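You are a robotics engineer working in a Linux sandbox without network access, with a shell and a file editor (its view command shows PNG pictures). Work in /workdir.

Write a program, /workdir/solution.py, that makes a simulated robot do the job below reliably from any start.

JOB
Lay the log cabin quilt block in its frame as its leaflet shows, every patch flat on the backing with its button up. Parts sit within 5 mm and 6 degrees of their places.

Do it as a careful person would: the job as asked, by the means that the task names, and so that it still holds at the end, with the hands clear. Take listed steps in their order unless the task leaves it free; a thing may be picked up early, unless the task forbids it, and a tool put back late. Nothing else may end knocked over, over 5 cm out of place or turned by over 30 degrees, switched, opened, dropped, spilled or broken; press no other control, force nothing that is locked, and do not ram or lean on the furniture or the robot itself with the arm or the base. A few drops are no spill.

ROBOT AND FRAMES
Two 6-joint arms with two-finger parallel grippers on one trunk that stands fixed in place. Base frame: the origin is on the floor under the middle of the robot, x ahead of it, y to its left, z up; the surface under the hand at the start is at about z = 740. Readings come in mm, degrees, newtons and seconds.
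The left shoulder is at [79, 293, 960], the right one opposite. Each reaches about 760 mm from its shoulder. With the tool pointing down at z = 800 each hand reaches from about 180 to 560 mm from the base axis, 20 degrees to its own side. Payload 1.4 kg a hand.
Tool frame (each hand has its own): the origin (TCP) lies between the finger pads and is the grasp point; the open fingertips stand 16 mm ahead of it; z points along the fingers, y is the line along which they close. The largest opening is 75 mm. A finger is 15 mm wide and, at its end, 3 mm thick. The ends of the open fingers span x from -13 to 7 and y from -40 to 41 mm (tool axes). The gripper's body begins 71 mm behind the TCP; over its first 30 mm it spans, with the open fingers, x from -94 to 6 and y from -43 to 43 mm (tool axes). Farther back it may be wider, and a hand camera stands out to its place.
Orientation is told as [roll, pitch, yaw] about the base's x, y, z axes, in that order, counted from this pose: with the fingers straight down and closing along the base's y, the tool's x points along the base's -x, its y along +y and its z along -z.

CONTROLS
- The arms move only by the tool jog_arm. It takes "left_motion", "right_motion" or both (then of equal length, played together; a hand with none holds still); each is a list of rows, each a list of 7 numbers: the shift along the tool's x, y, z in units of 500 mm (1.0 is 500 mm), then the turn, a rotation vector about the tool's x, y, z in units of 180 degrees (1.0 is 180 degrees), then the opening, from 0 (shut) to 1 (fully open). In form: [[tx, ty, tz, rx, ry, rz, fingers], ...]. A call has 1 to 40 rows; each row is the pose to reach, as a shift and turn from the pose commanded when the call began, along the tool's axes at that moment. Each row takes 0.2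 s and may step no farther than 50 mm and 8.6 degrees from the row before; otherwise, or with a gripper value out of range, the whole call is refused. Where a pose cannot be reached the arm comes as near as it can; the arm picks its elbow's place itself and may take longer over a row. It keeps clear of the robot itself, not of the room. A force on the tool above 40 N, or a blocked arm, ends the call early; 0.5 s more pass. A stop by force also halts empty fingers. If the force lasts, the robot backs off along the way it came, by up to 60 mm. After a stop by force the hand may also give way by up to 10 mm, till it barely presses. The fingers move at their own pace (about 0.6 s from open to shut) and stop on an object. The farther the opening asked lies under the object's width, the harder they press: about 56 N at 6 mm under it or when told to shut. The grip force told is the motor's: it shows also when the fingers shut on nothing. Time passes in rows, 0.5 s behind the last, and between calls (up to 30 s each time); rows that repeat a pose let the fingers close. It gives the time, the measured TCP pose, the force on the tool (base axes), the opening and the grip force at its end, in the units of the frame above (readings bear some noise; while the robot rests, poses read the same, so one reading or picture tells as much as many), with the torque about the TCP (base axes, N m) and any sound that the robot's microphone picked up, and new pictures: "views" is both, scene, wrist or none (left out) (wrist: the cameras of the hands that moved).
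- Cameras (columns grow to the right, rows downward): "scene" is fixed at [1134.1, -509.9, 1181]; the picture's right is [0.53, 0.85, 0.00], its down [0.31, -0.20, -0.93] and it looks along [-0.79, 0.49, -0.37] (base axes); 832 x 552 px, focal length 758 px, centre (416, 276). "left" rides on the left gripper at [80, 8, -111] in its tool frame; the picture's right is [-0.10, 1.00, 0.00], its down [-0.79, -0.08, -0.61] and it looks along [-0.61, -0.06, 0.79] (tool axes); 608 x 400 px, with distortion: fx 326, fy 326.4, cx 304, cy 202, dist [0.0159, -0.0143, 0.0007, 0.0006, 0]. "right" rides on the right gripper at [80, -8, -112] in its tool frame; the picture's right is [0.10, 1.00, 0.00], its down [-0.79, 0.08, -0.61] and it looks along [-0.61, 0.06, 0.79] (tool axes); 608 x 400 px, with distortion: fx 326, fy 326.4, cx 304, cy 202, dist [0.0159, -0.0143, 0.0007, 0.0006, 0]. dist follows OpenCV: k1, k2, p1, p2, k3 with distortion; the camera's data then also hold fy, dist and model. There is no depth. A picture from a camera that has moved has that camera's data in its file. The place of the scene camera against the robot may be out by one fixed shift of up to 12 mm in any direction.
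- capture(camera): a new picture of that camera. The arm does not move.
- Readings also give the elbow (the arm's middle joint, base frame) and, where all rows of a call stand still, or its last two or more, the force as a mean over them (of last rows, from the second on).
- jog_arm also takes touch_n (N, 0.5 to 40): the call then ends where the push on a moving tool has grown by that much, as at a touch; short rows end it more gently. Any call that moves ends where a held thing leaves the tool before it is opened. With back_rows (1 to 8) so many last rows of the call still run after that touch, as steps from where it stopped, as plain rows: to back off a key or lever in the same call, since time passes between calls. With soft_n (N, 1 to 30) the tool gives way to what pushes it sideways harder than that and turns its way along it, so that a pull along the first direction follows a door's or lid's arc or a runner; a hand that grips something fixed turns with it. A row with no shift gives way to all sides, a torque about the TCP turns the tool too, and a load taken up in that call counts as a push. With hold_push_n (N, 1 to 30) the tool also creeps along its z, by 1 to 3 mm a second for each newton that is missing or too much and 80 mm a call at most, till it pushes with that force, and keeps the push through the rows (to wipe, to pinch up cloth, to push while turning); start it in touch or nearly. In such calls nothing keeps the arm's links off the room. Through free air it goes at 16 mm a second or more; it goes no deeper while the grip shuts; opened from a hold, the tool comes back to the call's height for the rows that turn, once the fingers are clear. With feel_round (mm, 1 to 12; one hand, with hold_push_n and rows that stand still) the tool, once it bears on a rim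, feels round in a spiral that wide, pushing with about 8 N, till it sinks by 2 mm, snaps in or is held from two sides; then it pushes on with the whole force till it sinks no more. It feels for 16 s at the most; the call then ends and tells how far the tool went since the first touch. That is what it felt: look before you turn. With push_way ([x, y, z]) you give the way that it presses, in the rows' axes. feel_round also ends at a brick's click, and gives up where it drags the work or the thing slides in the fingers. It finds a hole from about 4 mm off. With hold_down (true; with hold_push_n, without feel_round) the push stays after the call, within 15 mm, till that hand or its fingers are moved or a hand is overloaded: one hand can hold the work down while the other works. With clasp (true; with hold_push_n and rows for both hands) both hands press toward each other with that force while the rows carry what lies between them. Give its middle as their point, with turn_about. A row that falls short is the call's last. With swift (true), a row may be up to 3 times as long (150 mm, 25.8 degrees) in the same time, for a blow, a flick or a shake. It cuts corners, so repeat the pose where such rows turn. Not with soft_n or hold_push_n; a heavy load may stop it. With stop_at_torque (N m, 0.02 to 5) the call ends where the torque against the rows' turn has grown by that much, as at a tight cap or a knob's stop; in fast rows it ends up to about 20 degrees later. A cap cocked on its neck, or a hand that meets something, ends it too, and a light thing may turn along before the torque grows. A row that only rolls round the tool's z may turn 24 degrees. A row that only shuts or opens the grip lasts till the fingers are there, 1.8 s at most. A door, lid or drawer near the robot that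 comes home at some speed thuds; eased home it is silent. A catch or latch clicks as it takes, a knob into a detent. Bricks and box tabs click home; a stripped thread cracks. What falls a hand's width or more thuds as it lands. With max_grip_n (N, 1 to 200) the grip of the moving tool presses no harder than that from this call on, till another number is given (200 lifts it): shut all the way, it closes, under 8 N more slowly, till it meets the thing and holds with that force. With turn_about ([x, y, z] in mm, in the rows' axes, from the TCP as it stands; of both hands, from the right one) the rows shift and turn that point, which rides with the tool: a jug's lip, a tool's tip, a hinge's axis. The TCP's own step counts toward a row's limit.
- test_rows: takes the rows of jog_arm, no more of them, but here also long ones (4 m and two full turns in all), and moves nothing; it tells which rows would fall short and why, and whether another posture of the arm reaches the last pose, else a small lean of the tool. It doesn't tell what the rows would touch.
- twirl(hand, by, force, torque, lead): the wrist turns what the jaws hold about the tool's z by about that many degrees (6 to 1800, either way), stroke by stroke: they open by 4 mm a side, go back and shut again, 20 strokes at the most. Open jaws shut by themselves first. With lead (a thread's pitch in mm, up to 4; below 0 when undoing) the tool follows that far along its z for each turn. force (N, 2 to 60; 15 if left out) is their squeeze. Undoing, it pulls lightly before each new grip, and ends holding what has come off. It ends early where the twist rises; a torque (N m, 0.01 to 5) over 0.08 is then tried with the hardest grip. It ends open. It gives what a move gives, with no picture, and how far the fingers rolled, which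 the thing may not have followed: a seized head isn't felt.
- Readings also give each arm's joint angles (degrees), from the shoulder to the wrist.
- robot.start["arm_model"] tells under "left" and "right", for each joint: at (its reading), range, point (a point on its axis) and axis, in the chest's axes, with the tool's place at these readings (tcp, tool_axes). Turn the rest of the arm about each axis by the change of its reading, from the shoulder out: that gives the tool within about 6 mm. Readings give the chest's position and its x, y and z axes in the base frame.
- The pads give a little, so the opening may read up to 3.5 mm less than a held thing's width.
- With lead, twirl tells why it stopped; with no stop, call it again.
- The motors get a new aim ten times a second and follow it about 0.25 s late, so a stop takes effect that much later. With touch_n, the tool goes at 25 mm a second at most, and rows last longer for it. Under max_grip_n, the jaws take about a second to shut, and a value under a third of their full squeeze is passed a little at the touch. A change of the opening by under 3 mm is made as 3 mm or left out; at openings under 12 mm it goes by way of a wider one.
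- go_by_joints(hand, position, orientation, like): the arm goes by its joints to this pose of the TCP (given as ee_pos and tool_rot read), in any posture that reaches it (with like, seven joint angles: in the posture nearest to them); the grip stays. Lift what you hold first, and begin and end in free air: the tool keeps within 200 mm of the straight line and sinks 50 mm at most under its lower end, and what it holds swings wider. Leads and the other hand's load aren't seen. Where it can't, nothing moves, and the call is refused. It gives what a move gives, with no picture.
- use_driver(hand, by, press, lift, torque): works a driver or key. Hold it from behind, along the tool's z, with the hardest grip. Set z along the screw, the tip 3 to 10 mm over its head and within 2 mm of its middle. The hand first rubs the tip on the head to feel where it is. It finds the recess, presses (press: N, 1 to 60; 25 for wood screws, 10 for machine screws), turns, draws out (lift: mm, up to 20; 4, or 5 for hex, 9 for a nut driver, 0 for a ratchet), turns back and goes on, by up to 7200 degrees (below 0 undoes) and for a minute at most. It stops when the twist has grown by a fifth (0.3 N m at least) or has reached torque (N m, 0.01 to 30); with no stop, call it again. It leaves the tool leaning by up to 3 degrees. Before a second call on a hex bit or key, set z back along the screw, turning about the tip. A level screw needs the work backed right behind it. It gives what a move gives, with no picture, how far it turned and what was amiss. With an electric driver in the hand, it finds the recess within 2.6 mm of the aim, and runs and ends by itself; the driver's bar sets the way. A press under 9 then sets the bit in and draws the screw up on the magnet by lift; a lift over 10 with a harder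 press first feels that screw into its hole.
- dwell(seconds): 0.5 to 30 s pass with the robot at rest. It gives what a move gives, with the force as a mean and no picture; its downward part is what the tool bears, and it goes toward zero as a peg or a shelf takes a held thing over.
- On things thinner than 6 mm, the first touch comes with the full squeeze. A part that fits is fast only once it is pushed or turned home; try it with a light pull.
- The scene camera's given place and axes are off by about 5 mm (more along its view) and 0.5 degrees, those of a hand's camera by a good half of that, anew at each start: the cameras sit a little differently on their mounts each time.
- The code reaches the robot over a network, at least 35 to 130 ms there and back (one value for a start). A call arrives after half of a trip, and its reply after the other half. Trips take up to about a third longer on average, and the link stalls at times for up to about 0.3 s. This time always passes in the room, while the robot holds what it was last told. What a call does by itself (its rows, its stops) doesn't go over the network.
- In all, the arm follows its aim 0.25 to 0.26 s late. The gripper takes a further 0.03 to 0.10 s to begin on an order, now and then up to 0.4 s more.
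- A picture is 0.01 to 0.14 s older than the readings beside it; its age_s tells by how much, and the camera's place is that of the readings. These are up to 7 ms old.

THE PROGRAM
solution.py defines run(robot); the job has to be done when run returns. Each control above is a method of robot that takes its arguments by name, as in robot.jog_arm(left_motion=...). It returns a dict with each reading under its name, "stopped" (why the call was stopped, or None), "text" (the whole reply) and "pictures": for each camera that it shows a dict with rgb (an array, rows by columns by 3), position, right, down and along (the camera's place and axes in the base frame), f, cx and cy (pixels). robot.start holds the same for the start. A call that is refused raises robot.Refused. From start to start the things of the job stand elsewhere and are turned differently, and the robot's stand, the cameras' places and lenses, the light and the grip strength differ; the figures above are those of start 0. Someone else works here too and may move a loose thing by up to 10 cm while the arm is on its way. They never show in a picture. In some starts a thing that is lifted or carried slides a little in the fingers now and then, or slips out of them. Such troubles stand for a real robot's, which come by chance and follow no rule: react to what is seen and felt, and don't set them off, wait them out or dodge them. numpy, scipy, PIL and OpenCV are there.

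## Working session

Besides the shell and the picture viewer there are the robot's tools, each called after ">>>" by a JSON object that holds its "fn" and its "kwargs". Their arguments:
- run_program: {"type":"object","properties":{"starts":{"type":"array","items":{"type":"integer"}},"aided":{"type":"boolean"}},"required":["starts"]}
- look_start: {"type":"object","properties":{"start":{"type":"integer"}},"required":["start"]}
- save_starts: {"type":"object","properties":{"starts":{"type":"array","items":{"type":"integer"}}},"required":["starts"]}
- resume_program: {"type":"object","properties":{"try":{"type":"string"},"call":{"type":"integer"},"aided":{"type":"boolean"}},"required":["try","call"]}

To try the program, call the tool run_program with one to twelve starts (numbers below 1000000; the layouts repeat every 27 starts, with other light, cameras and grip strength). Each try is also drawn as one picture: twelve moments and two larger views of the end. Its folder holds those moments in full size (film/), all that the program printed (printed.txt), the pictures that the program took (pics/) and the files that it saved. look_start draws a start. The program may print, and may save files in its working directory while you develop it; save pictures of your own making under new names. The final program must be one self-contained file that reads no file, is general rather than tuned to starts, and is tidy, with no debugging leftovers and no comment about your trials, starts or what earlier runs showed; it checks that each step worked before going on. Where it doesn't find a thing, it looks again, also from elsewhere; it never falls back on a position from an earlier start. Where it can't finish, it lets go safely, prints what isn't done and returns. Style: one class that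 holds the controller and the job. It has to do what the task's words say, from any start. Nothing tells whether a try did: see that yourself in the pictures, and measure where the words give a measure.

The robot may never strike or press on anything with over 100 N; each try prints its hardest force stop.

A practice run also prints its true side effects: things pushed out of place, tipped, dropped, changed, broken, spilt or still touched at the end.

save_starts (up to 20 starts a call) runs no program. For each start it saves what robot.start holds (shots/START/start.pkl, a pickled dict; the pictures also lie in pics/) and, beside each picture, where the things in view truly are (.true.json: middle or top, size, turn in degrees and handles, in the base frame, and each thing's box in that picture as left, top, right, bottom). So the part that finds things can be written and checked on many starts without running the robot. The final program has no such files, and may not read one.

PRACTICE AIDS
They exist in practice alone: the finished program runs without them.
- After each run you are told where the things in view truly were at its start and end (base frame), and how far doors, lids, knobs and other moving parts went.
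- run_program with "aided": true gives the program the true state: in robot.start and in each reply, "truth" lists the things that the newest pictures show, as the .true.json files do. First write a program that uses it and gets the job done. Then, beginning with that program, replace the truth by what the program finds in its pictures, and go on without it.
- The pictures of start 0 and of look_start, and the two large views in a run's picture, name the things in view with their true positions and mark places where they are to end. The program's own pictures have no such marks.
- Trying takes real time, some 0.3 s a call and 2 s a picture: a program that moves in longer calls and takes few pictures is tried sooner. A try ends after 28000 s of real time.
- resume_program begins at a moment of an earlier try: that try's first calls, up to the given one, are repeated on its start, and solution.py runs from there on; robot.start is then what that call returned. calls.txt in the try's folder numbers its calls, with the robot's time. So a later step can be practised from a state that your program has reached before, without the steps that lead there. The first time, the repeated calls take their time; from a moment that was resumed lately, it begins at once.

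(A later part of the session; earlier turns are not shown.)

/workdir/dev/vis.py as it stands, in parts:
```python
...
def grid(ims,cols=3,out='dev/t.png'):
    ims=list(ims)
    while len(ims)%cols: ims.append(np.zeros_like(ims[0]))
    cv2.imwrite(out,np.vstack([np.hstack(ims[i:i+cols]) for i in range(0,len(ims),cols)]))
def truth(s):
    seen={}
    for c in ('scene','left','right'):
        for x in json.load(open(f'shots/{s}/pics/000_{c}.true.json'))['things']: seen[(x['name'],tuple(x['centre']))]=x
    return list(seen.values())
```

```bash
cd /workdir; cat dev/harness.py; cat dev/collect.py; cat dev/finger.py
```

```text
import numpy as np, pickle, time
from scipy.spatial.transform import Rotation as Rot
R0=np.diag([-1.,1,-1])
def rpy2R(r): return Rot.from_euler('xyz',r,degrees=True).as_matrix()@R0
def tool(yaw,tilt=0): return Rot.from_euler('z',yaw,degrees=True).as_matrix()@Rot.from_euler('y',-tilt,degrees=True).as_matrix()@R0
np.set_printoptions(precision=2,suppress=True,linewidth=160)
class H:
    def __init__(s,robot):
        s.r=robot; s.st=robot.start; s.log=[('start',None,robot.start)]
        s.cmd={h:s.pose(h) for h in ('left','right')}; s.op={'left':1.,'right':1.}
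    def pose(s,h): return np.array(s.st[h+'_ee_pos'],float),rpy2R(s.st[h+'_tool_rot'])
    def go(s,h,p=None,R=None,op=None,step=30,rstep=7,hold=0,tag='',**kw):
        p0,Rc=s.cmd[h]
        p=p0 if p is None else np.array(p,float); R=Rc if R is None else R
        if op is not None: s.op[h]=op
        d=Rc.T@(p-p0); w=Rot.from_matrix(Rc.T@R).as_rotvec(degrees=True)
        n=int(max(1,np.ceil(np.linalg.norm(d)/step),np.ceil(np.linalg.norm(w)/rstep)))
        rows=[list(d*min(1,(i+1)/n)/500)+list(w*min(1,(i+1)/n)/180)+[s.op[h]] for i in range(n+hold)]
        t=time.time()
        s.st=s.r.jog_arm(**{h+'_motion':rows},**kw)
        s.cmd[h]=(p,R)
        if s.st['stopped'] or 'out of reach' in s.st['text']:
            print([l for l in s.st['text'].split('\n') if 'reach' in l]); s.cmd[h]=s.pose(h)
        s.log.append((tag,(h,p,R),s.st))
        pm,Rm=s.pose(h)
        print(tag,'t',s.st['clock'],'cmd',p,'err',pm-p,'rot',Rot.from_matrix(Rm@R.T).as_rotvec(degrees=True),'F',s.st[h+'_wrist_force'],'op',s.st[h+'_opening'],s.st[h+'_grip_force'],s.st['stopped'])
        return s.st
    def save(s): pickle.dump(s.log,open('log.pkl','wb'))
class H2(H):
    def to(s,h,p,yaw,tilt=0,op=None,**kw):
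        side=1 if h=='left' else -1
        p0,Rc=s.pose(h); e0=np.array(s.st[h+'_tool_rot'],float); p=np.array(p,float)
        az=lambda p:np.degrees(np.arctan2(p[1]-300*side,p[0]-60))
        wrap=lambda a:(a+180)%360-180
        e0[2]=az(p0)+wrap(e0[2]-az(p0)); e1=np.array([0,-tilt,az(p)+wrap(yaw-az(p))])
        if op is not None: s.op[h]=op
        if abs(e1[2]-e0[2])>165:
            s.to(h,(p+p0)/2,(e0[2]+e1[2])/2,tilt); return s.to(h,p,yaw,tilt,**kw)
        n=int(max(1,np.ceil(np.linalg.norm(p-p0)/30),np.ceil(np.linalg.norm(e1-e0)/7)))
        rows=[list(Rc.T@(p-p0)*f/500)+list(Rot.from_matrix(Rc.T@rpy2R(e0+(e1-e0)*f)).as_rotvec(degrees=True)/180)+[s.op[h]] for f in np.arange(1,n+1)/n]
        s.st=s.r.jog_arm(**{h+'_motion':rows},**kw); s.log.append(('tex',(h,p,yaw,tilt),s.st))
        if s.st['stopped'] or 'out of reach' in s.st['text']: print(h,p,yaw,tilt,[l[:150] for l in s.st['text'].split('\n') if 'reach' in l or 'stopped' in l])
def ok(side,p,yaw,tilt=0):
    d,q=ik(side,np.array(p,float),tool(yaw,tilt)); return d<511 and abs(q[5])<110 and abs(q[3])<86
def run(robot):
    h=H2(robot); T=robot.start['truth']; T=T['things'] if isinstance(T,dict) else T
    leaf=[x for x in T if 'leaflet' in x['name']]
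    def clear(p):
        if not leaf: return True
        c=leaf[0]['centre']; return p[1]<c[1]-96-70 or p[0]<c[0]-210-110
    try:
        for A,side,other in (('right',-1,'left'),('left',1,'right')):
            h.to(other,[230,-side*380,980],0)
            h.to(A,[330,side*130,860],-side*25,op=.4)
            for x in sorted([x for x in T if 'patch' in x['name'] or 'frame' in x['name']],key=lambda x:x['centre'][0]):
                c=np.array(x['centre']); az=np.degrees(np.arctan2(c[1]-300*side,c[0]-60))
                if 'frame' in x['name']:
                    for back,z,tilt,dy in((-150,850,15,0),(-120,820,30,0),(-110,810,35,10),(-60,810,35,-10),(0,830,0,-60),(0,830,0,60),(0,790,0,0),(-50,790,0,30),(50,790,0,-90)):
                        p=[c[0]+back*np.cos(np.radians(az)),c[1]+back*np.sin(np.radians(az)),z]
                        if ok(side,p,az+dy,tilt) and clear(p): h.to(A,p,az+dy,tilt,views='wrist')
                    continue
                for dy in (-70,0,70):
                    a=np.radians(az+dy); p=[c[0]+25*np.cos(a),c[1]+25*np.sin(a),815]
                    if p[0]>250 and ok(side,p,az+dy) and clear(p) and (c[1]*side>-60): h.to(A,p,az+dy,views='wrist')
            h.to(A,[330,side*130,860],-side*25)
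    finally: h.save()
import sys; sys.path.insert(0,'dev')
from vis import *
from kin import *
from scipy.optimize import least_squares
from scipy.ndimage import map_coordinates
np.set_printoptions(precision=1,suppress=True,linewidth=200)
def mount(r,h):
    c=cam(r['pictures'][h]); R=rpy2R(r[h+'_tool_rot']); return (c[0]@R,R.T@(c[1]-r[h+'_ee_pos']),c[2],c[3])
d=pickle.load(open('shots/0/start.pkl','rb')); M={h:mount(d,h) for h in('left','right')}
obs={-1:[[(219,175),(259,178),(302,181)],[(199,311),(242,313),(287,316)],[(214,154.5),(255.5,158),(300,162)],[(183,189),(232,192),(284.5,197.5)],[(85,265),(150,271),(221,279)],[(41,327),(120,329),(205,331)]],
 1:[[(377,190),(339,186)],[(378.5,322),(337,318)],[(386,169),(346,165.5),(304,162)],[(414,208),(367,203),(319,200)],[(510,298),(445,292),(380,288)],[(526,324),(460,321),(388,316)]]}
V={}
for sg,vs in obs.items():
    V[sg]=[]
    for v in vs:
        f=lambda X:np.concatenate([proj(M['right'],X+[0,sg*o/2,0])[0]-p for o,p in zip((74.9,38,0),v)])
        r=least_squares(f,np.zeros(3)); V[sg].append(r.x); print(sg,r.x,r.fun)
    V[sg]=np.array([V[sg][i] for i in (1,0,2,3,4,5)])
# edge fit over all images
data=[]
for s in range(40):
    d=pickle.load(open(f'shots/{s}/start.pkl','rb'))
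    for h in('left','right'): data.append(((s,h),d[h+'_opening'],d['pictures'][h]['rgb']))
for run in (6,7,8):
    for t,c,r in pickle.load(open(f'runs/00{run}_start0/log.pkl','rb'))[1:]:
        for h in('left','right'):
            if h in r.get('pictures',{}): data.append(((0,h),r[h+'_opening'],r['pictures'][h]['rgb']))
G=[np.log(cv2.GaussianBlur(x[2].astype('f4').max(2),(0,0),.8)+10) for x in data]
keys=sorted(set(x[0] for x in data)); off={k:np.zeros(6) for k in keys}
V=np.array([V[-1],V[1]]); V0=V.copy()
T=np.linspace(.12,.88,8)
def pts(V,op):
    W=V+np.array([-1,1])[:,None,None]*np.array([0,op/2,0])
    return W[:,:-1,None]*(1-T[:,None])+W[:,1:,None]*T[:,None],W
def camk(h,o):
    R,t,K,dd=M[h]; return (R@Rot.from_rotvec(o[3:],degrees=True).as_matrix(),t+o[:3],K,dd)
def edges(i,rad):
    k,op,_=data[i]; P,W=pts(V,op); c=camk(k[1],off[k]); uv=proj(c,P).reshape(2,5,8,2); w=proj(c,W).reshape(2,6,2)
    t=np.diff(w,axis=1); t/=np.linalg.norm(t,axis=2,keepdims=True)
    n=np.stack([t[...,1],-t[...,0]],-1)*np.array([-1,1])[:,None,None]; n=np.repeat(n[:,:,None],8,2).reshape(-1,2); uv=uv.reshape(-1,2)
    s=np.arange(-rad,rad+.01,.25); q=uv[:,None]+s[:,None]*n[:,None]
    g=np.gradient(map_coordinates(G[i],[q[...,1],q[...,0]],order=1,mode='nearest'),axis=1)*4
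    g=cv2.GaussianBlur(g,(7,1),2)
    j=g.argmax(1); ok=(g.max(1)>.08)&(j>0)&(j<len(s)-1)
    if op<20: ok&=np.repeat(np.tile(np.arange(5)>1,2),8)
    return uv+s[j][:,None]*n,n,ok
def res(i,E,Vv,o):
    k,op,_=data[i]; e,n,ok=E
    return ((proj(camk(k[1],o),pts(Vv,op)[0])-e)*n).sum(1)[ok]
for it,rad in enumerate([22,14,8,5,3,3,3,3]):
    E=[edges(i,rad) for i in range(len(data))]
    for k in keys:
        I=[i for i in range(len(data)) if data[i][0]==k]
        off[k]=least_squares(lambda o:np.concatenate([res(i,E[i],V,o) for i in I]+[o/[3,3,3,.3,.3,.3]*.7]),off[k],loss='soft_l1',f_scale=.7).x
    m=np.mean([off[k][:3] for k in keys],0)
    for k in keys: off[k][:3]-=m
    V=V-m; V0=V0-m
    if it>1:
        r=least_squares(lambda v:np.concatenate([res(i,E[i],v.reshape(V.shape),off[data[i][0]]) for i in range(len(data))]+[(v-V0.ravel())*.5]),V.ravel(),loss='soft_l1',f_scale=.5,max_nfev=6); V=r.x.reshape(V.shape)
        print(it,m,np.median(np.abs(r.fun)))
print(V)
for h in M:
    O=np.array([off[k] for k in keys if k[1]==h]); O[:,:3]=O[:,:3]@M[h][0].T
    print(h,'mean',O.mean(0),'sd',O.std(0),'max',np.abs(O).max(0), off[(0,h)])
pickle.dump((V,off,M),open('dev/finger.pkl','wb'))
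```

```bash
cd /workdir; cat dev/tex0.py; cat dev/tex1.py; cat dev/tex2.py; cat dev/dims.py; cat dev/leaf.py
```

```text
import sys; sys.path.insert(0,'dev')
from vis import *
from kin import *
from scipy.optimize import minimize
np.set_printoptions(precision=1,suppress=True,linewidth=200)
V,off,M=pickle.load(open('dev/finger.pkl','rb'))
def truecam(r,h,s):
    R,t,K,d=M[h]; o=off[(s,h)]; Rm=R@Rot.from_rotvec(o[3:],degrees=True).as_matrix(); tm=t+o[:3]
    Rt=rpy2R(r[h+'_tool_rot']); p=np.array(r[h+'_ee_pos'])
    m=np.ones((400,608),np.uint8)
    W=V+np.array([-1,1])[:,None,None]*np.array([0,r[h+'_opening']/2,0])
    for w in W:
        uv=proj((Rm,tm,K,d),w); uv=np.vstack([uv,[uv[-1,0],400],[uv[0,0],400]]); cv2.fillPoly(m,[np.int32(uv)],0)
    m[305:,90:520]=0
    return (Rm@Rt.T,p+Rt@tm,K,d),cv2.erode(m,np.ones((7,7),np.uint8)),p
def corr(c,p,e):
    dR=Rot.from_rotvec(e[3:],degrees=True).as_matrix(); return (c[0]@dR.T,p+dR@(c[1]-p)+e[:3],c[2],c[3])
def patches(s): return [x for x in truth(s) if 'patch' in x['name']]
if __name__=='__main__':
    TH=patches(0); out=[]
    L=pickle.load(open('runs/008_start0/log.pkl','rb'))
    e=np.zeros(6); last=None
    for tag,cm,r in L:
        if tag!='tex': continue
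        h=cm[0]; c,m,p=truecam(r,h,0); rgb=r['pictures'][h]['rgb']
        if h!=last: e=np.zeros(6)
        last=h
        f=cv2.GaussianBlur(rgb.astype('f4'),(0,0),.8)+4; ch=f/f.sum(2,keepdims=True); ch-=np.median(ch[m>0],0)
        fg=np.linalg.norm(ch,axis=2)>.035
        fg=cv2.morphologyEx(np.uint8(fg),cv2.MORPH_CLOSE,cv2.getStructuringElement(2,(15,15))).astype('f4')*2-1
        fg=cv2.GaussianBlur(fg*m,(0,0),1)
        use=[x for i,x in enumerate(TH) if i not in(2,6) and np.linalg.norm(np.array(x['centre'])-p)<200 and ((rect(x,745)-c[1])@c[0][2]).min()>60]
        def cost(e):
            cc=corr(c,p,e); im=np.zeros((400,608),np.uint8)
            for x in use:
                uv=proj(cc,np.vstack([rect(x,740.5,29.5,x['size'][1]-.5),rect(x,752,29.5,x['size'][1]-.5)]))
                if np.abs(uv-300).max()<500: cv2.fillConvexPoly(im,cv2.convexHull(np.int32(uv*16)),255,cv2.LINE_AA,4)
            return -(im*fg).sum()/255+((e/[6,6,6,3,3,3])**2).sum()*20
        best=min((minimize(cost,e0,method='Powell',options=dict(xtol=.02,ftol=1e-4)) for e0 in(e,np.zeros(6))),key=lambda r:r.fun); e=best.x
        print(h,p,r[h+'_tool_rot'][2],e); out.append((corr(c,p,e),m,r['pictures'][h],h,p,c))
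    pickle.dump(out,open('dev/tex0.pkl','wb'))
    grid([cv2.resize(overlay(o[2],TH,o[0]),None,fx=.6,fy=.6,interpolation=cv2.INTER_AREA) for o in out],5)
import sys; sys.path.insert(0,'dev')
from tex0 import *
NAMES='red yellow white teal blue pink cream green purple'.split(); LEN=[30,30,60,60,90,90,120,120,150]
def sil(c,m,p,rgb,TH,e0s):
    f=cv2.GaussianBlur(rgb.astype('f4'),(0,0),.8)+4; ch=f/f.sum(2,keepdims=True); ch-=np.median(ch[m>0],0)
    g=f.mean(2); en=np.sqrt(cv2.GaussianBlur((g/cv2.GaussianBlur(g,(0,0),2)-1)**2*m,(0,0),2))
    fg=(np.linalg.norm(ch,axis=2)>.035)
    fg=cv2.morphologyEx(np.uint8(fg),cv2.MORPH_CLOSE,cv2.getStructuringElement(2,(11,11))).astype('f4')*2-1
    fg=cv2.GaussianBlur(fg*m,(0,0),1)
    use=[x for i,x in enumerate(TH) if i not in(2,6) and np.linalg.norm(np.array(x['centre'][:2])-p[:2])<220 and ((rect(x,745)-c[1])@c[0][2]).min()>60]
    def cost(e):
        cc=corr(c,p,e); im=np.zeros((400,608),np.uint8)
        for x in use:
            uv=proj(cc,np.vstack([rect(x,740.5,29.5,x['size'][1]-.5),rect(x,752,29.5,x['size'][1]-.5)]))
            if np.abs(uv-300).max()<500: cv2.fillConvexPoly(im,cv2.convexHull(np.int32(uv*16)),255,cv2.LINE_AA,4)
        return -(im*fg).sum()/255+((e/[6,6,3,2,2,2])**2).sum()*20
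    return min((minimize(cost,e0,method='Powell',options=dict(xtol=.02,ftol=1e-4)) for e0 in e0s),key=lambda r:r.fun).x
if __name__=='__main__':
    out=[]
    for run,s,n in(('008',0,19),('008',0,None),('009',17,24),('009',23,99),('009',20,99)):
        L=pickle.load(open(f'runs/{run}_start{s}/log.pkl','rb')); TH=patches(s); assert len(TH)==9
        L=L[:n] if n else L[-10:]
        last={}
        for tag,cm,r in L:
            if tag!='tex' or cm[0] not in r.get('pictures',{}): continue
            h=cm[0]; c,m,p=truecam(r,h,s); rgb=r['pictures'][h]['rgb']
            e=sil(c,m,p,rgb,TH,[np.zeros(6)]+([last[h]] if h in last else [])); last[h]=e
            out.append(dict(s=s,h=h,c=c,m=m,p=p,e=e,rgb=rgb,TH=TH,rot=r[h+'_tool_rot'],q=r[h+'_joint angles']))
    pickle.dump(out,open('dev/views.pkl','wb'))
    rows=[]
    for k in range(9):
        cand=[]
        for i,v in enumerate(out):
            x=v['TH'][k]; cc=corr(v['c'],v['p'],v['e']); a=np.radians(x['yaw'])
            u,w=np.meshgrid(np.arange(-80,80,.5),np.arange(20,-20,-.5))
            P=np.array([*x['centre'][:2],752])+u[...,None]*np.array([-np.sin(a),np.cos(a),0])+w[...,None]*np.array([-np.cos(a),-np.sin(a),0])
            if ((P-cc[1])@cc[0][2]).min()<40: continue
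            uv=proj(cc,P).reshape(*u.shape,2).astype('f4'); mm=cv2.remap(v['m'],uv,None,0)
            ins=(np.abs(u)<LEN[k]/2)&(np.abs(w)<15); d=P[40,160]-cc[1]
            cand.append((mm[ins].mean()**4*abs(d[2])/np.linalg.norm(d)**2,i,cv2.remap(v['rgb'][...,::-1].copy(),uv,None,1)))
        cand.sort(key=lambda c:-c[0]); row=[]
        for sc,i,im in cand[:5]:
            cv2.rectangle(im,(160-LEN[k],10),(160+LEN[k],70),(0,255,255),1); cv2.putText(im,f'{i} s{out[i]["s"]}',(0,10),0,.4,(0,0,255)); row.append(im)
        rows+=row
    grid(rows,5)
import sys; sys.path.insert(0,'dev')
from tex1 import *
import scipy.sparse as sp, scipy.sparse.linalg as spl
np.set_printoptions(precision=2,suppress=True,linewidth=200)
views=pickle.load(open('dev/views.pkl','rb')); RES=2; MG=5; ZT=752.
starts=sorted(set(v['s'] for v in views)); cams=sorted(set((v['s'],v['h']) for v in views))
obj={s:np.array([[*x['centre'][:2],x['yaw']] for x in patches(s)],float) for s in starts}; obj0={s:o.copy() for s,o in obj.items()}
lens={k:np.array([3.2,-.5,1.8,0,0,0]) for k in cams}; aff=np.zeros((9,6))
GR=[np.meshgrid((np.arange((L+2*MG)*RES)+.5)/RES-L/2-MG,(np.arange((30+2*MG)*RES)+.5)/RES-15-MG) for L in LEN]
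def world(o,u,w,A=np.zeros(6)):
    u,w=u+A[0]+(A[2]*u+A[3]*w)/50,w+A[1]+(A[4]*u+A[5]*w)/50
    a=np.radians(o[2]); return np.array([o[0],o[1],ZT])+u[...,None]*np.array([-np.sin(a),np.cos(a),0])+w[...,None]*np.array([np.cos(a),np.sin(a),0])
def pj(c,P):
    Q=(P-c[1])@c[0].T; z=np.maximum(Q[...,2],1); x,y=Q[...,0]/z,Q[...,1]/z; r=np.minimum(x*x+y*y,2); d=c[3]; k=1+d[0]*r+d[1]*r*r
    return np.stack([c[2][0,0]*(x*k+2*d[2]*x*y+d[3]*(r+2*x*x))+c[2][0,2],c[2][1,1]*(y*k+2*d[3]*x*y+d[2]*(r+2*y*y))+c[2][1,2]],-1)
def vc(v,e=None,l=None):
    c=corr(v['c'],v['p'],v['e'] if e is None else e); l=lens[(v['s'],v['h'])] if l is None else l
    K=c[2].copy(); K[0,0]+=l[0]; K[1,1]+=l[0]+l[3]; K[:2,2]+=l[1:3]; return (c[0],c[1],K,c[3]+[l[4]/300,l[5]/300,0,0,0])
def warp(v,k,A=np.zeros(6)):
    u,w=GR[k]; o=obj[v['s']][k]; P=world(o,u,w,A); c=vc(v); uv=pj(c,P).astype('f4')
    I=cv2.remap(v['rgb'].astype('f4'),uv,None,cv2.INTER_CUBIC); m=cv2.remap(v['m'].astype('f4'),uv,None,1)>.99
    d=np.array([o[0],o[1],ZT])-c[1]; a=np.radians(o[2]); e=np.array([d@[-np.sin(a),np.cos(a),0],d@[np.cos(a),np.sin(a),0]])/-d[2]*13
    t=np.clip((u*e[0]+w*e[1])/(e@e+1e-6),0,1); m&=np.hypot(u-t*e[0],w-t*e[1])>9
    return I,m,326*abs(d[2])/(d@d),e
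def G(x,m,s): return cv2.GaussianBlur(x*m[...,None],(0,0),s*RES)/(cv2.GaussianBlur(m,(0,0),s*RES)[...,None]+1e-4)
def feat(x,m,s): return (G(x,m,s)+8)/(G(x,m,4)+8)-1
T=[None]*9; TM=[None]*9
for k,i in enumerate([72,18,10,3,37,62,24,92,86]): T[k],TM[k],_,_=warp(views[i],k)
def blocks(v,k,s):
    I,m,res,_=warp(v,k); u,w=GR[k]; m=np.float32(m&TM[k]&(np.abs(u)<LEN[k]/2-1.5)&(np.abs(w)<13.5))
    if m.sum()<600 or res<.7: return None
    fi=feat(I,m,s); ft=feat(T[k],m,np.hypot(s,.6*max(0,1/res-.45))); gy,gx=np.gradient(ft,1/RES,axis=(0,1)); m=cv2.erode(m,np.ones((3,3)))
    M=m[...,None]; ncc=(fi*ft*M).sum()/np.sqrt((fi*fi*M).sum()*(ft*ft*M).sum()+1e-9); out=[]
    for a in np.arange(-LEN[k]/2,LEN[k]/2,15):
        for b in(-15,0):
            q=(m>0)&(u>a)&(u<a+15)&(w>b)&(w<b+15)
            if q.sum()<150: continue
            g=(fi[q]*ft[q]).sum()/(ft[q]**2).sum()
            if g<.15: continue
            J=-g*np.c_[gx[q].ravel(),gy[q].ravel()]; r=(fi[q]-g*ft[q]).ravel(); H=J.T@J; d=np.linalg.solve(H+1e-6*np.eye(2),J.T@r)
            C=np.linalg.inv(H+1e-6*np.eye(2))*np.mean((r-J@d)**2)*30+np.eye(2)*(.15/res)**2
            out.append((u[q].mean(),w[q].mean(),*d,*np.linalg.cholesky(np.linalg.inv(C)).T.ravel()))
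    return (ncc,np.array(out)) if out else None
def ba(s,full,thr):
    nv=len(views); io={st:nv*6+27*i for i,st in enumerate(starts)}; il={c:nv*6+27*len(starts)+6*i for i,c in enumerate(cams)}; ia=nv*6+27*len(starts)+6*len(cams); N=ia+54
    H=np.zeros((N,N)); B=np.zeros(N); R=[]
    for i,v in enumerate(views):
        v['ncc']=np.zeros(9)
        for k in range(9):
            b=blocks(v,k,s)
            if b is None: continue
            v['ncc'][k]=b[0]
            if b[0]<thr: continue
            b=b[1]; o=obj[v['s']][k]; l=lens[(v['s'],v['h'])]
            f=lambda x,du=0,dw=0:pj(vc(v,v['e']+x[:6],l+x[9:15]),world(o+x[6:9],b[:,0]+du,b[:,1]+dw,x[15:]))
            z=np.zeros(21); f0=f(z); Ji=np.linalg.inv(np.stack([f(z,.01)-f0,f(z,0,.01)-f0],-1)/.01)
            J=np.stack([(f(z+.01*e)-f0)/.01 for e in np.eye(21)],-1); W=b[:,4:].reshape(-1,2,2); J=W@Ji@J; r=(W@b[:,2:4,None])[...,0]
            wt=1/np.sqrt(1+(r**2).sum(1)/9)**.5; J=(J*wt[:,None,None]).reshape(-1,21); r=(r*wt[:,None]).ravel(); R+=list(np.hypot(b[:,2],b[:,3]))
            ix=np.r_[i*6:i*6+6,io[v['s']]+3*k:io[v['s']]+3*k+3,il[(v['s'],v['h'])]:il[(v['s'],v['h'])]+6,ia+6*k:ia+6*k+6]
            H[np.ix_(ix,ix)]+=J.T@J; B[ix]+=J.T@r
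    def prior(ix,val,sd): H[ix,ix]+=1/np.array(sd)**2; B[ix]-=val/np.array(sd)**2
    for i,v in enumerate(views): prior(np.arange(i*6,i*6+6),v['e'],[15,15,8,4,4,4])
    for st in starts: prior(np.arange(io[st],io[st]+27),(obj[st]-obj0[st]).ravel(),[.3]*27)
    for c in cams: prior(np.arange(il[c],il[c]+6),0,[.001]*6)
    prior(np.arange(ia,ia+54),0,[1 if full else .001]*54)
    x=np.linalg.solve(H,B); Cv=np.sqrt(np.diag(np.linalg.inv(H)))
    for i,v in enumerate(views): v['e']=v['e']+x[i*6:i*6+6]; v['sd']=Cv[i*6:i*6+6]
    for st in starts: obj[st]+=x[io[st]:io[st]+27].reshape(9,3)
    for c in cams: lens[c]+=x[il[c]:il[c]+6]
    A=x[ia:].reshape(9,6)
    if full:
        for k in range(9):
            u,w=GR[k]; a=A[k]; uu,ww=u-a[0]-(a[2]*u+a[3]*w)/50,w-a[1]-(a[4]*u+a[5]*w)/50
            T[k]=cv2.remap(T[k],np.float32((uu+LEN[k]/2+MG)*RES-.5),np.float32((ww+15+MG)*RES-.5),cv2.INTER_CUBIC,borderMode=1)
    print(s,full,len(R),np.median(R),np.abs(A).max(),np.mean([v['ncc'].max()>.8 for v in views]),flush=True)
def average():
    for k in range(9):
        S=0; Wt=0; u,w=GR[k]; ins=(np.abs(u)<LEN[k]/2-1)&(np.abs(w)<14); st=[]
        for v in views:
            if v['ncc'][k]<.8: continue
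            I,m,res,e=warp(v,k); mi=np.float32(m&ins&TM[k])
            if mi.sum()<500: continue
            tab=np.median(v['rgb'][v['m']>0],0); I=I*(tab.mean()/tab)
            gain=(G(T[k],mi,5).mean(2)+2)/(G(I,mi,5).mean(2)+2); g0=np.median(gain[mi>0]); wt=np.float32(m)*res**4
            st.append((np.where(m&ins,np.log(g0/gain),np.nan),res)); S=S+I*(gain*wt)[...,None]; Wt=Wt+wt
        T[k]=np.float32(S/(Wt[...,None]+1e-9)); TM[k]=Wt>0
        low=np.nanmedian(np.array([a for a,r in st]),0); mi=np.float32(np.isfinite(low)); low=G(np.float32(np.nan_to_num(low))[...,None].repeat(3,2),mi,5)
        T[k]=np.float32(T[k]*np.exp(low)); T[k]*=215/np.percentile(T[k].max(2)[ins&TM[k]],97)
if __name__=='__main__':
    import warnings; warnings.simplefilter('ignore')
    for s,thr in((2,.1),(2,.1),(1.5,.2),(1.2,.3),(1,.4)): ba(s,0,thr)
    for it in range(4):
        average(); ba(.8,1,.6); ba(.6,2 if it else 1,.7)
    average()
    [print(k,v) for k,v in lens.items()]; print({s:(obj[s]-obj0[s]).std(0) for s in starts})
    pickle.dump((T,TM,views,obj,lens),open('dev/tex2.pkl','wb'))
    ims=[]
    for k in range(9):
        im=np.zeros((160,640,3),np.uint8); t=cv2.resize(np.uint8(np.clip(T[k][...,::-1],0,255)),None,fx=2,fy=2,interpolation=2); im[:,:t.shape[1]]=t
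        cv2.rectangle(im,(19,19),(20+LEN[k]*4,140),(0,255,255),1); ims.append(im)
    grid(ims,2)
    for v in views:
        if v['ncc'].max()>.8 and v['s'] in(0,17) and v['h']=='right' and v['sd'][3:].max()<.4:
            az=np.radians(v['q'][0]); A=np.array([[np.cos(az),np.sin(az),0],[-np.sin(az),np.cos(az),0],[0,0,1]])
            print(v['s'],np.round(v['q']).astype(int)[[0,1,3,4,5,6]],np.round(A@v['e'][:3],1),np.round(A@v['e'][3:],1))
import sys; sys.path.insert(0,'dev')
import tex2
from tex2 import *
from scipy.optimize import least_squares
from scipy.ndimage import map_coordinates
T,TM,views,obj,lens=pickle.load(open('dev/tex2.pkl','rb'))
good=[v for v in views if v['ncc'].max()>.8 and v['sd'][3:].max()<.5 and v['sd'][:3].max()<.8]
FR={s:np.array([[*x['centre'][:2],x['yaw']] for x in truth(s) if 'frame' in x['name']][0],float) for s in starts}
def field(v):
    f=cv2.GaussianBlur(v['rgb'].astype('f4'),(0,0),.7); tab=np.median(f[v['m']>0],0); f=f/tab
    return f[...,0]-1.25*f[...,2]
for v in good: v['F']=field(v)
def side(o,j,h,t,z,hv=None):
    a=np.radians(o[2]+90*j); n=np.array([np.cos(a),np.sin(a),0]); e=np.array([-n[1],n[0],0])
    return np.array([o[0],o[1],z])+h*n+t[:,None]*e,n,e
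def measure(v,P,n,e,sg,rad):
    c=vc(v); uv=pj(c,P); tt=pj(c,P+e)-uv; tt/=np.linalg.norm(tt,axis=1,keepdims=True); nn=np.c_[tt[:,1],-tt[:,0]]; nn*=np.sign(((pj(c,P+sg*n)-uv)*nn).sum(1))[:,None]
    s=np.arange(-rad,rad+.01,.25); q=uv[:,None]+s[:,None]*nn[:,None]
    g=-cv2.GaussianBlur(np.gradient(map_coordinates(v['F'],[q[...,1],q[...,0]],order=1),axis=1),(7,1),2)*4
    ok=(map_coordinates(v['m'],[q[...,1],q[...,0]],order=0).min(1)>0)&(((P-c[1])@c[0][2])>40); j=g.argmax(1); ok&=(j>0)&(j<len(s)-1)&(g.max(1)>.04)
    return uv+s[j][:,None]*nn,nn,ok
def model(x):
    out=[]
    for v in good:
        i=starts.index(v['s']); o=FR[v['s']]+x[8+3*i:11+3*i]; c=vc(v)
        for j in range(4):
            t=np.linspace(-65,65,14); n=side(o,j,0,t,0)[1]; d=(c[1][:2]-o[:2])@n[:2]
            if abs(d-89)>25: out.append((v,*side(o,j,x[0],t,x[2] if d>89 else x[3]),1,'ob' if d>89 else 'ot'))
            if abs(d-76)>25: out.append((v,*side(o,j,x[1],t,x[4] if d<76 else x[3]),-1,'ib' if d<76 else 'it'))
            o1=obj[v['s']][1]; n=side(o1,j,0,t,0)[1]; d=(c[1][:2]-o1[:2])@n[:2]
            if abs(d-15)>20: out.append((v,*side(o1,j,x[5],t[::2]/6,x[6] if d>15 else x[7]),1,'yb' if d>15 else 'yt'))
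    return out
x=np.r_[89.5,76,740,758,744,14.8,740,752,np.zeros(12)]
for rad in(7,5,4,3,3):
    E=[measure(v,P,n,e,sg,rad) for v,P,n,e,sg,k in model(x)]; K=[m[5] for m in model(x)]; x0=x.copy()
    def res(x):
        m=model(x)
        if len(m)!=len(E): m=model(x0)
        return np.concatenate([((pj(vc(a[0]),a[1])-e)*nn).sum(1)[ok] for a,(e,nn,ok) in zip(m,E)]+[x[8:]/.3,[(x[7]-752)/.5]])
    r0=res(x); J=np.stack([(res(x+1e-3*d)-r0)/1e-3 for d in np.eye(len(x))],1)
    r=least_squares(lambda d:r0+J@d,0*x,loss='soft_l1',f_scale=.5); x=x+r.x
    print(x[:8],np.median(np.abs(r.fun)),{k:int(sum(e[2].sum() for e,kk in zip(E,K) if kk==k)) for k in set(K)})
import json,pickle,numpy as np,cv2
ims=[]
for s in range(40):
    t=json.load(open(f'shots/{s}/pics/000_scene.true.json'))['things']
    d=pickle.load(open(f'shots/{s}/start.pkl','rb'))['pictures']['scene']
    L=[x for x in t if 'leaflet' in x['name']]
    if not L or L[0]['tilt']: continue
    L=L[0]; a=np.radians(L['yaw']); ex=np.array([np.cos(a),np.sin(a),0]); ey=np.array([-np.sin(a),np.cos(a),0])
    c=np.array(L['centre']); o=c-96.5*ey; o[2]=740
    up=np.array([0,0,np.sin(np.radians(60))])+ey*np.cos(np.radians(60))
    u,v=np.meshgrid(np.arange(-10,220,.8),np.arange(115,-5,-.8))
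    P=o+u[...,None]*ex+v[...,None]*up-d['position']
    z=P@d['along']; mx=(P@d['right'])/z*d['f']+d['cx']; my=(P@d['down'])/z*d['f']+d['cy']
    im=cv2.remap(d['rgb'][...,::-1].copy(),mx.astype('f4'),my.astype('f4'),cv2.INTER_CUBIC)
    cv2.putText(im,str(s),(2,14),0,.5,(0,0,255),1); ims.append(im)
ims=ims[:30]
cv2.imwrite('dev/t.png',np.vstack([np.hstack(ims[i:i+5]) for i in range(0,30,5)]))
```

View /workdir/start0/pics/000_scene.png

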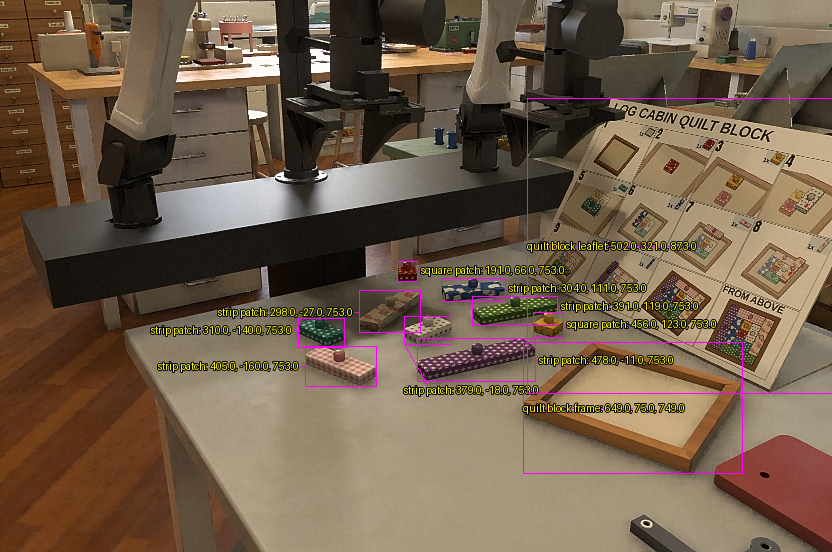

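```bash
cd /workdir; python -c "
import sys; sys.path.insert(0,'dev')
from vis import *
T,TM,views,obj,lens=pickle.load(open('dev/tex2.pkl','rb'))
grid([views[i]['rgb'][...,::-1] for i in (3,10,18,24,37,62)],3)
for s in range(27):
    t=truth(s); fr=[x for x in t if 'frame' in x['name']]; lf=[x for x in t if 'leaflet' in x['name']]
    print(s,[ (x['centre'][:2],x['yaw']) for x in fr],[ (x['centre'][:2],x['yaw']) for x in lf], len([x for x in t if 'patch' in x['name']]))
print(truth(0))
"
```

```text
0 [([649.0, 75.0], 22.0)] [([502.0, 321.0], 0.0)] 9
1 [([633.0, 58.0], -88.0)] [([483.0, 270.0], 1.0)] 9
2 [([695.0, -64.0], 166.0)] [([545.0, 274.0], 0.0)] 9
3 [([645.0, -30.0], -146.0)] [([423.0, -98.0], -176.0)] 7
4 [([740.0, 128.0], 69.0)] [([595.0, 374.0], 0.0)] 9
5 [([707.0, 114.0], 12.0)] [([496.0, 376.0], -2.0)] 9
6 [([679.0, 65.0], -160.0)] [([574.0, 328.0], -1.0)] 9
7 [([690.0, -59.0], 177.0)] [([560.0, 258.0], 1.0)] 9
8 [([624.0, 65.0], 14.0)] [([575.0, 292.0], 0.0)] 9
9 [([677.0, 82.0], -94.0)] [([529.0, 381.0], 0.0)] 9
10 [([639.0, 107.0], 90.0)] [([532.0, 373.0], 0.0)] 9
11 [([709.0, -20.0], 111.0)] [([629.0, 294.0], 3.0)] 9
12 [([640.0, -143.0], 2.0)] [([552.0, 274.0], 0.0)] 9
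13 [([665.0, -5.0], -15.0)] [([594.0, 271.0], -1.0)] 9
14 [([747.0, -150.0], -63.0)] [] 9
15 [([578.0, -105.0], 99.0)] [([491.0, 270.0], 1.0)] 9
16 [([619.0, 32.0], -1.0)] [([560.0, 311.0], -1.0)] 9
17 [([710.0, -121.0], 176.0)] [([528.0, 281.0], -1.0)] 9
18 [([691.0, 74.0], -151.0)] [([545.0, 324.0], 0.0)] 9
19 [([678.0, 121.0], -94.0)] [([557.0, 373.0], -1.0)] 9
20 [([691.0, -58.0], 84.0)] [([533.0, 277.0], -1.0)] 9
21 [([698.0, -84.0], 78.0)] [([545.0, 274.0], 0.0)] 9
22 [([664.0, 56.0], -76.0)] [([579.0, 318.0], 0.0)] 9
23 [([397.0, -129.0], 132.0)] [] 9
24 [([652.0, 3.0], 7.0)] [([568.0, 258.0], -3.0)] 9
25 [([658.0, -38.0], 172.0)] [([525.0, 275.0], 1.0)] 9
26 [([670.0, -33.0], -64.0)] [([541.0, 258.0], -1.0)] 9
[{'name': 'quilt block frame', 'centre': [649.0, 75.0, 749.0], 'size': [179.0, 179.0, 18.0], 'yaw': 22.0, 'tilt': 0, 'foot_top_z': [740.0, 758.0], 'box': [330, 256, 379, 339]}, {'name': 'square patch', 'centre': [191.0, 66.0, 753.0], 'size': [30.0, 30.0, 26.0], 'yaw': -28.0, 'tilt': 0, 'foot_top_z': [740.0, 766.0]}, {'name': 'square patch', 'centre': [456.0, 123.0, 753.0], 'size': [30.0, 30.0, 26.0], 'yaw': 19.0, 'tilt': 0, 'foot_top_z': [740.0, 766.0], 'box': [460, 186, 489, 214]}, {'name': 'strip patch', 'centre': [379.0, -18.0, 753.0], 'size': [30.0, 60.0, 26.0], 'yaw': 10.0, 'tilt': 0, 'foot_top_z': [740.0, 766.0], 'box': [354, 117, 411, 147]}, {'name': 'strip patch', 'centre': [310.0, -140.0, 753.0], 'size': [30.0, 60.0, 26.0], 'yaw': 104.0, 'tilt': 0, 'foot_top_z': [740.0, 766.0], 'box': [257, 15, 297, 86]}, {'name': 'strip patch', 'centre': [304.0, 111.0, 753.0], 'size': [30.0, 90.0, 26.0], 'yaw': -20.0, 'tilt': 0, 'foot_top_z': [740.0, 766.0], 'box': [478, 41, 568, 110]}, {'name': 'strip patch', 'centre': [405.0, -160.0, 753.0], 'size': [30.0, 90.0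, 26.0], 'yaw': -69.0, 'tilt': 0, 'foot_top_z': [740.0, 766.0], 'box': [228, 96, 278, 176]}, {'name': 'strip patch', 'centre': [298.0, -27.0, 753.0], 'size': [30.0, 120.0, 26.0], 'yaw': 29.0, 'tilt': 0, 'foot_top_z': [740.0, 766.0], 'box': [331, 12, 459, 91]}, {'name': 'strip patch', 'centre': [391.0, 119.0, 753.0], 'size': [30.0, 120.0, 26.0], 'yaw': -10.0, 'tilt': 0, 'foot_top_z': [740.0, 766.0], 'box': [440, 127, 547, 179]}, {'name': 'strip patch', 'centre': [478.0, -11.0, 753.0], 'size': [30.0, 150.0, 26.0], 'yaw': -8.0, 'tilt': 0, 'foot_top_z': [740.0, 766.0], 'box': [310, 179, 426, 217]}, {'name': 'quilt block leaflet', 'centre': [502.0, 321.0, 873.0], 'size': [420.0, 193.0, 265.0], 'yaw': 0.0, 'tilt': 0, 'foot_top_z': [740.0, 1005.0], 'box': [495, 103, 615, 406]}]
```

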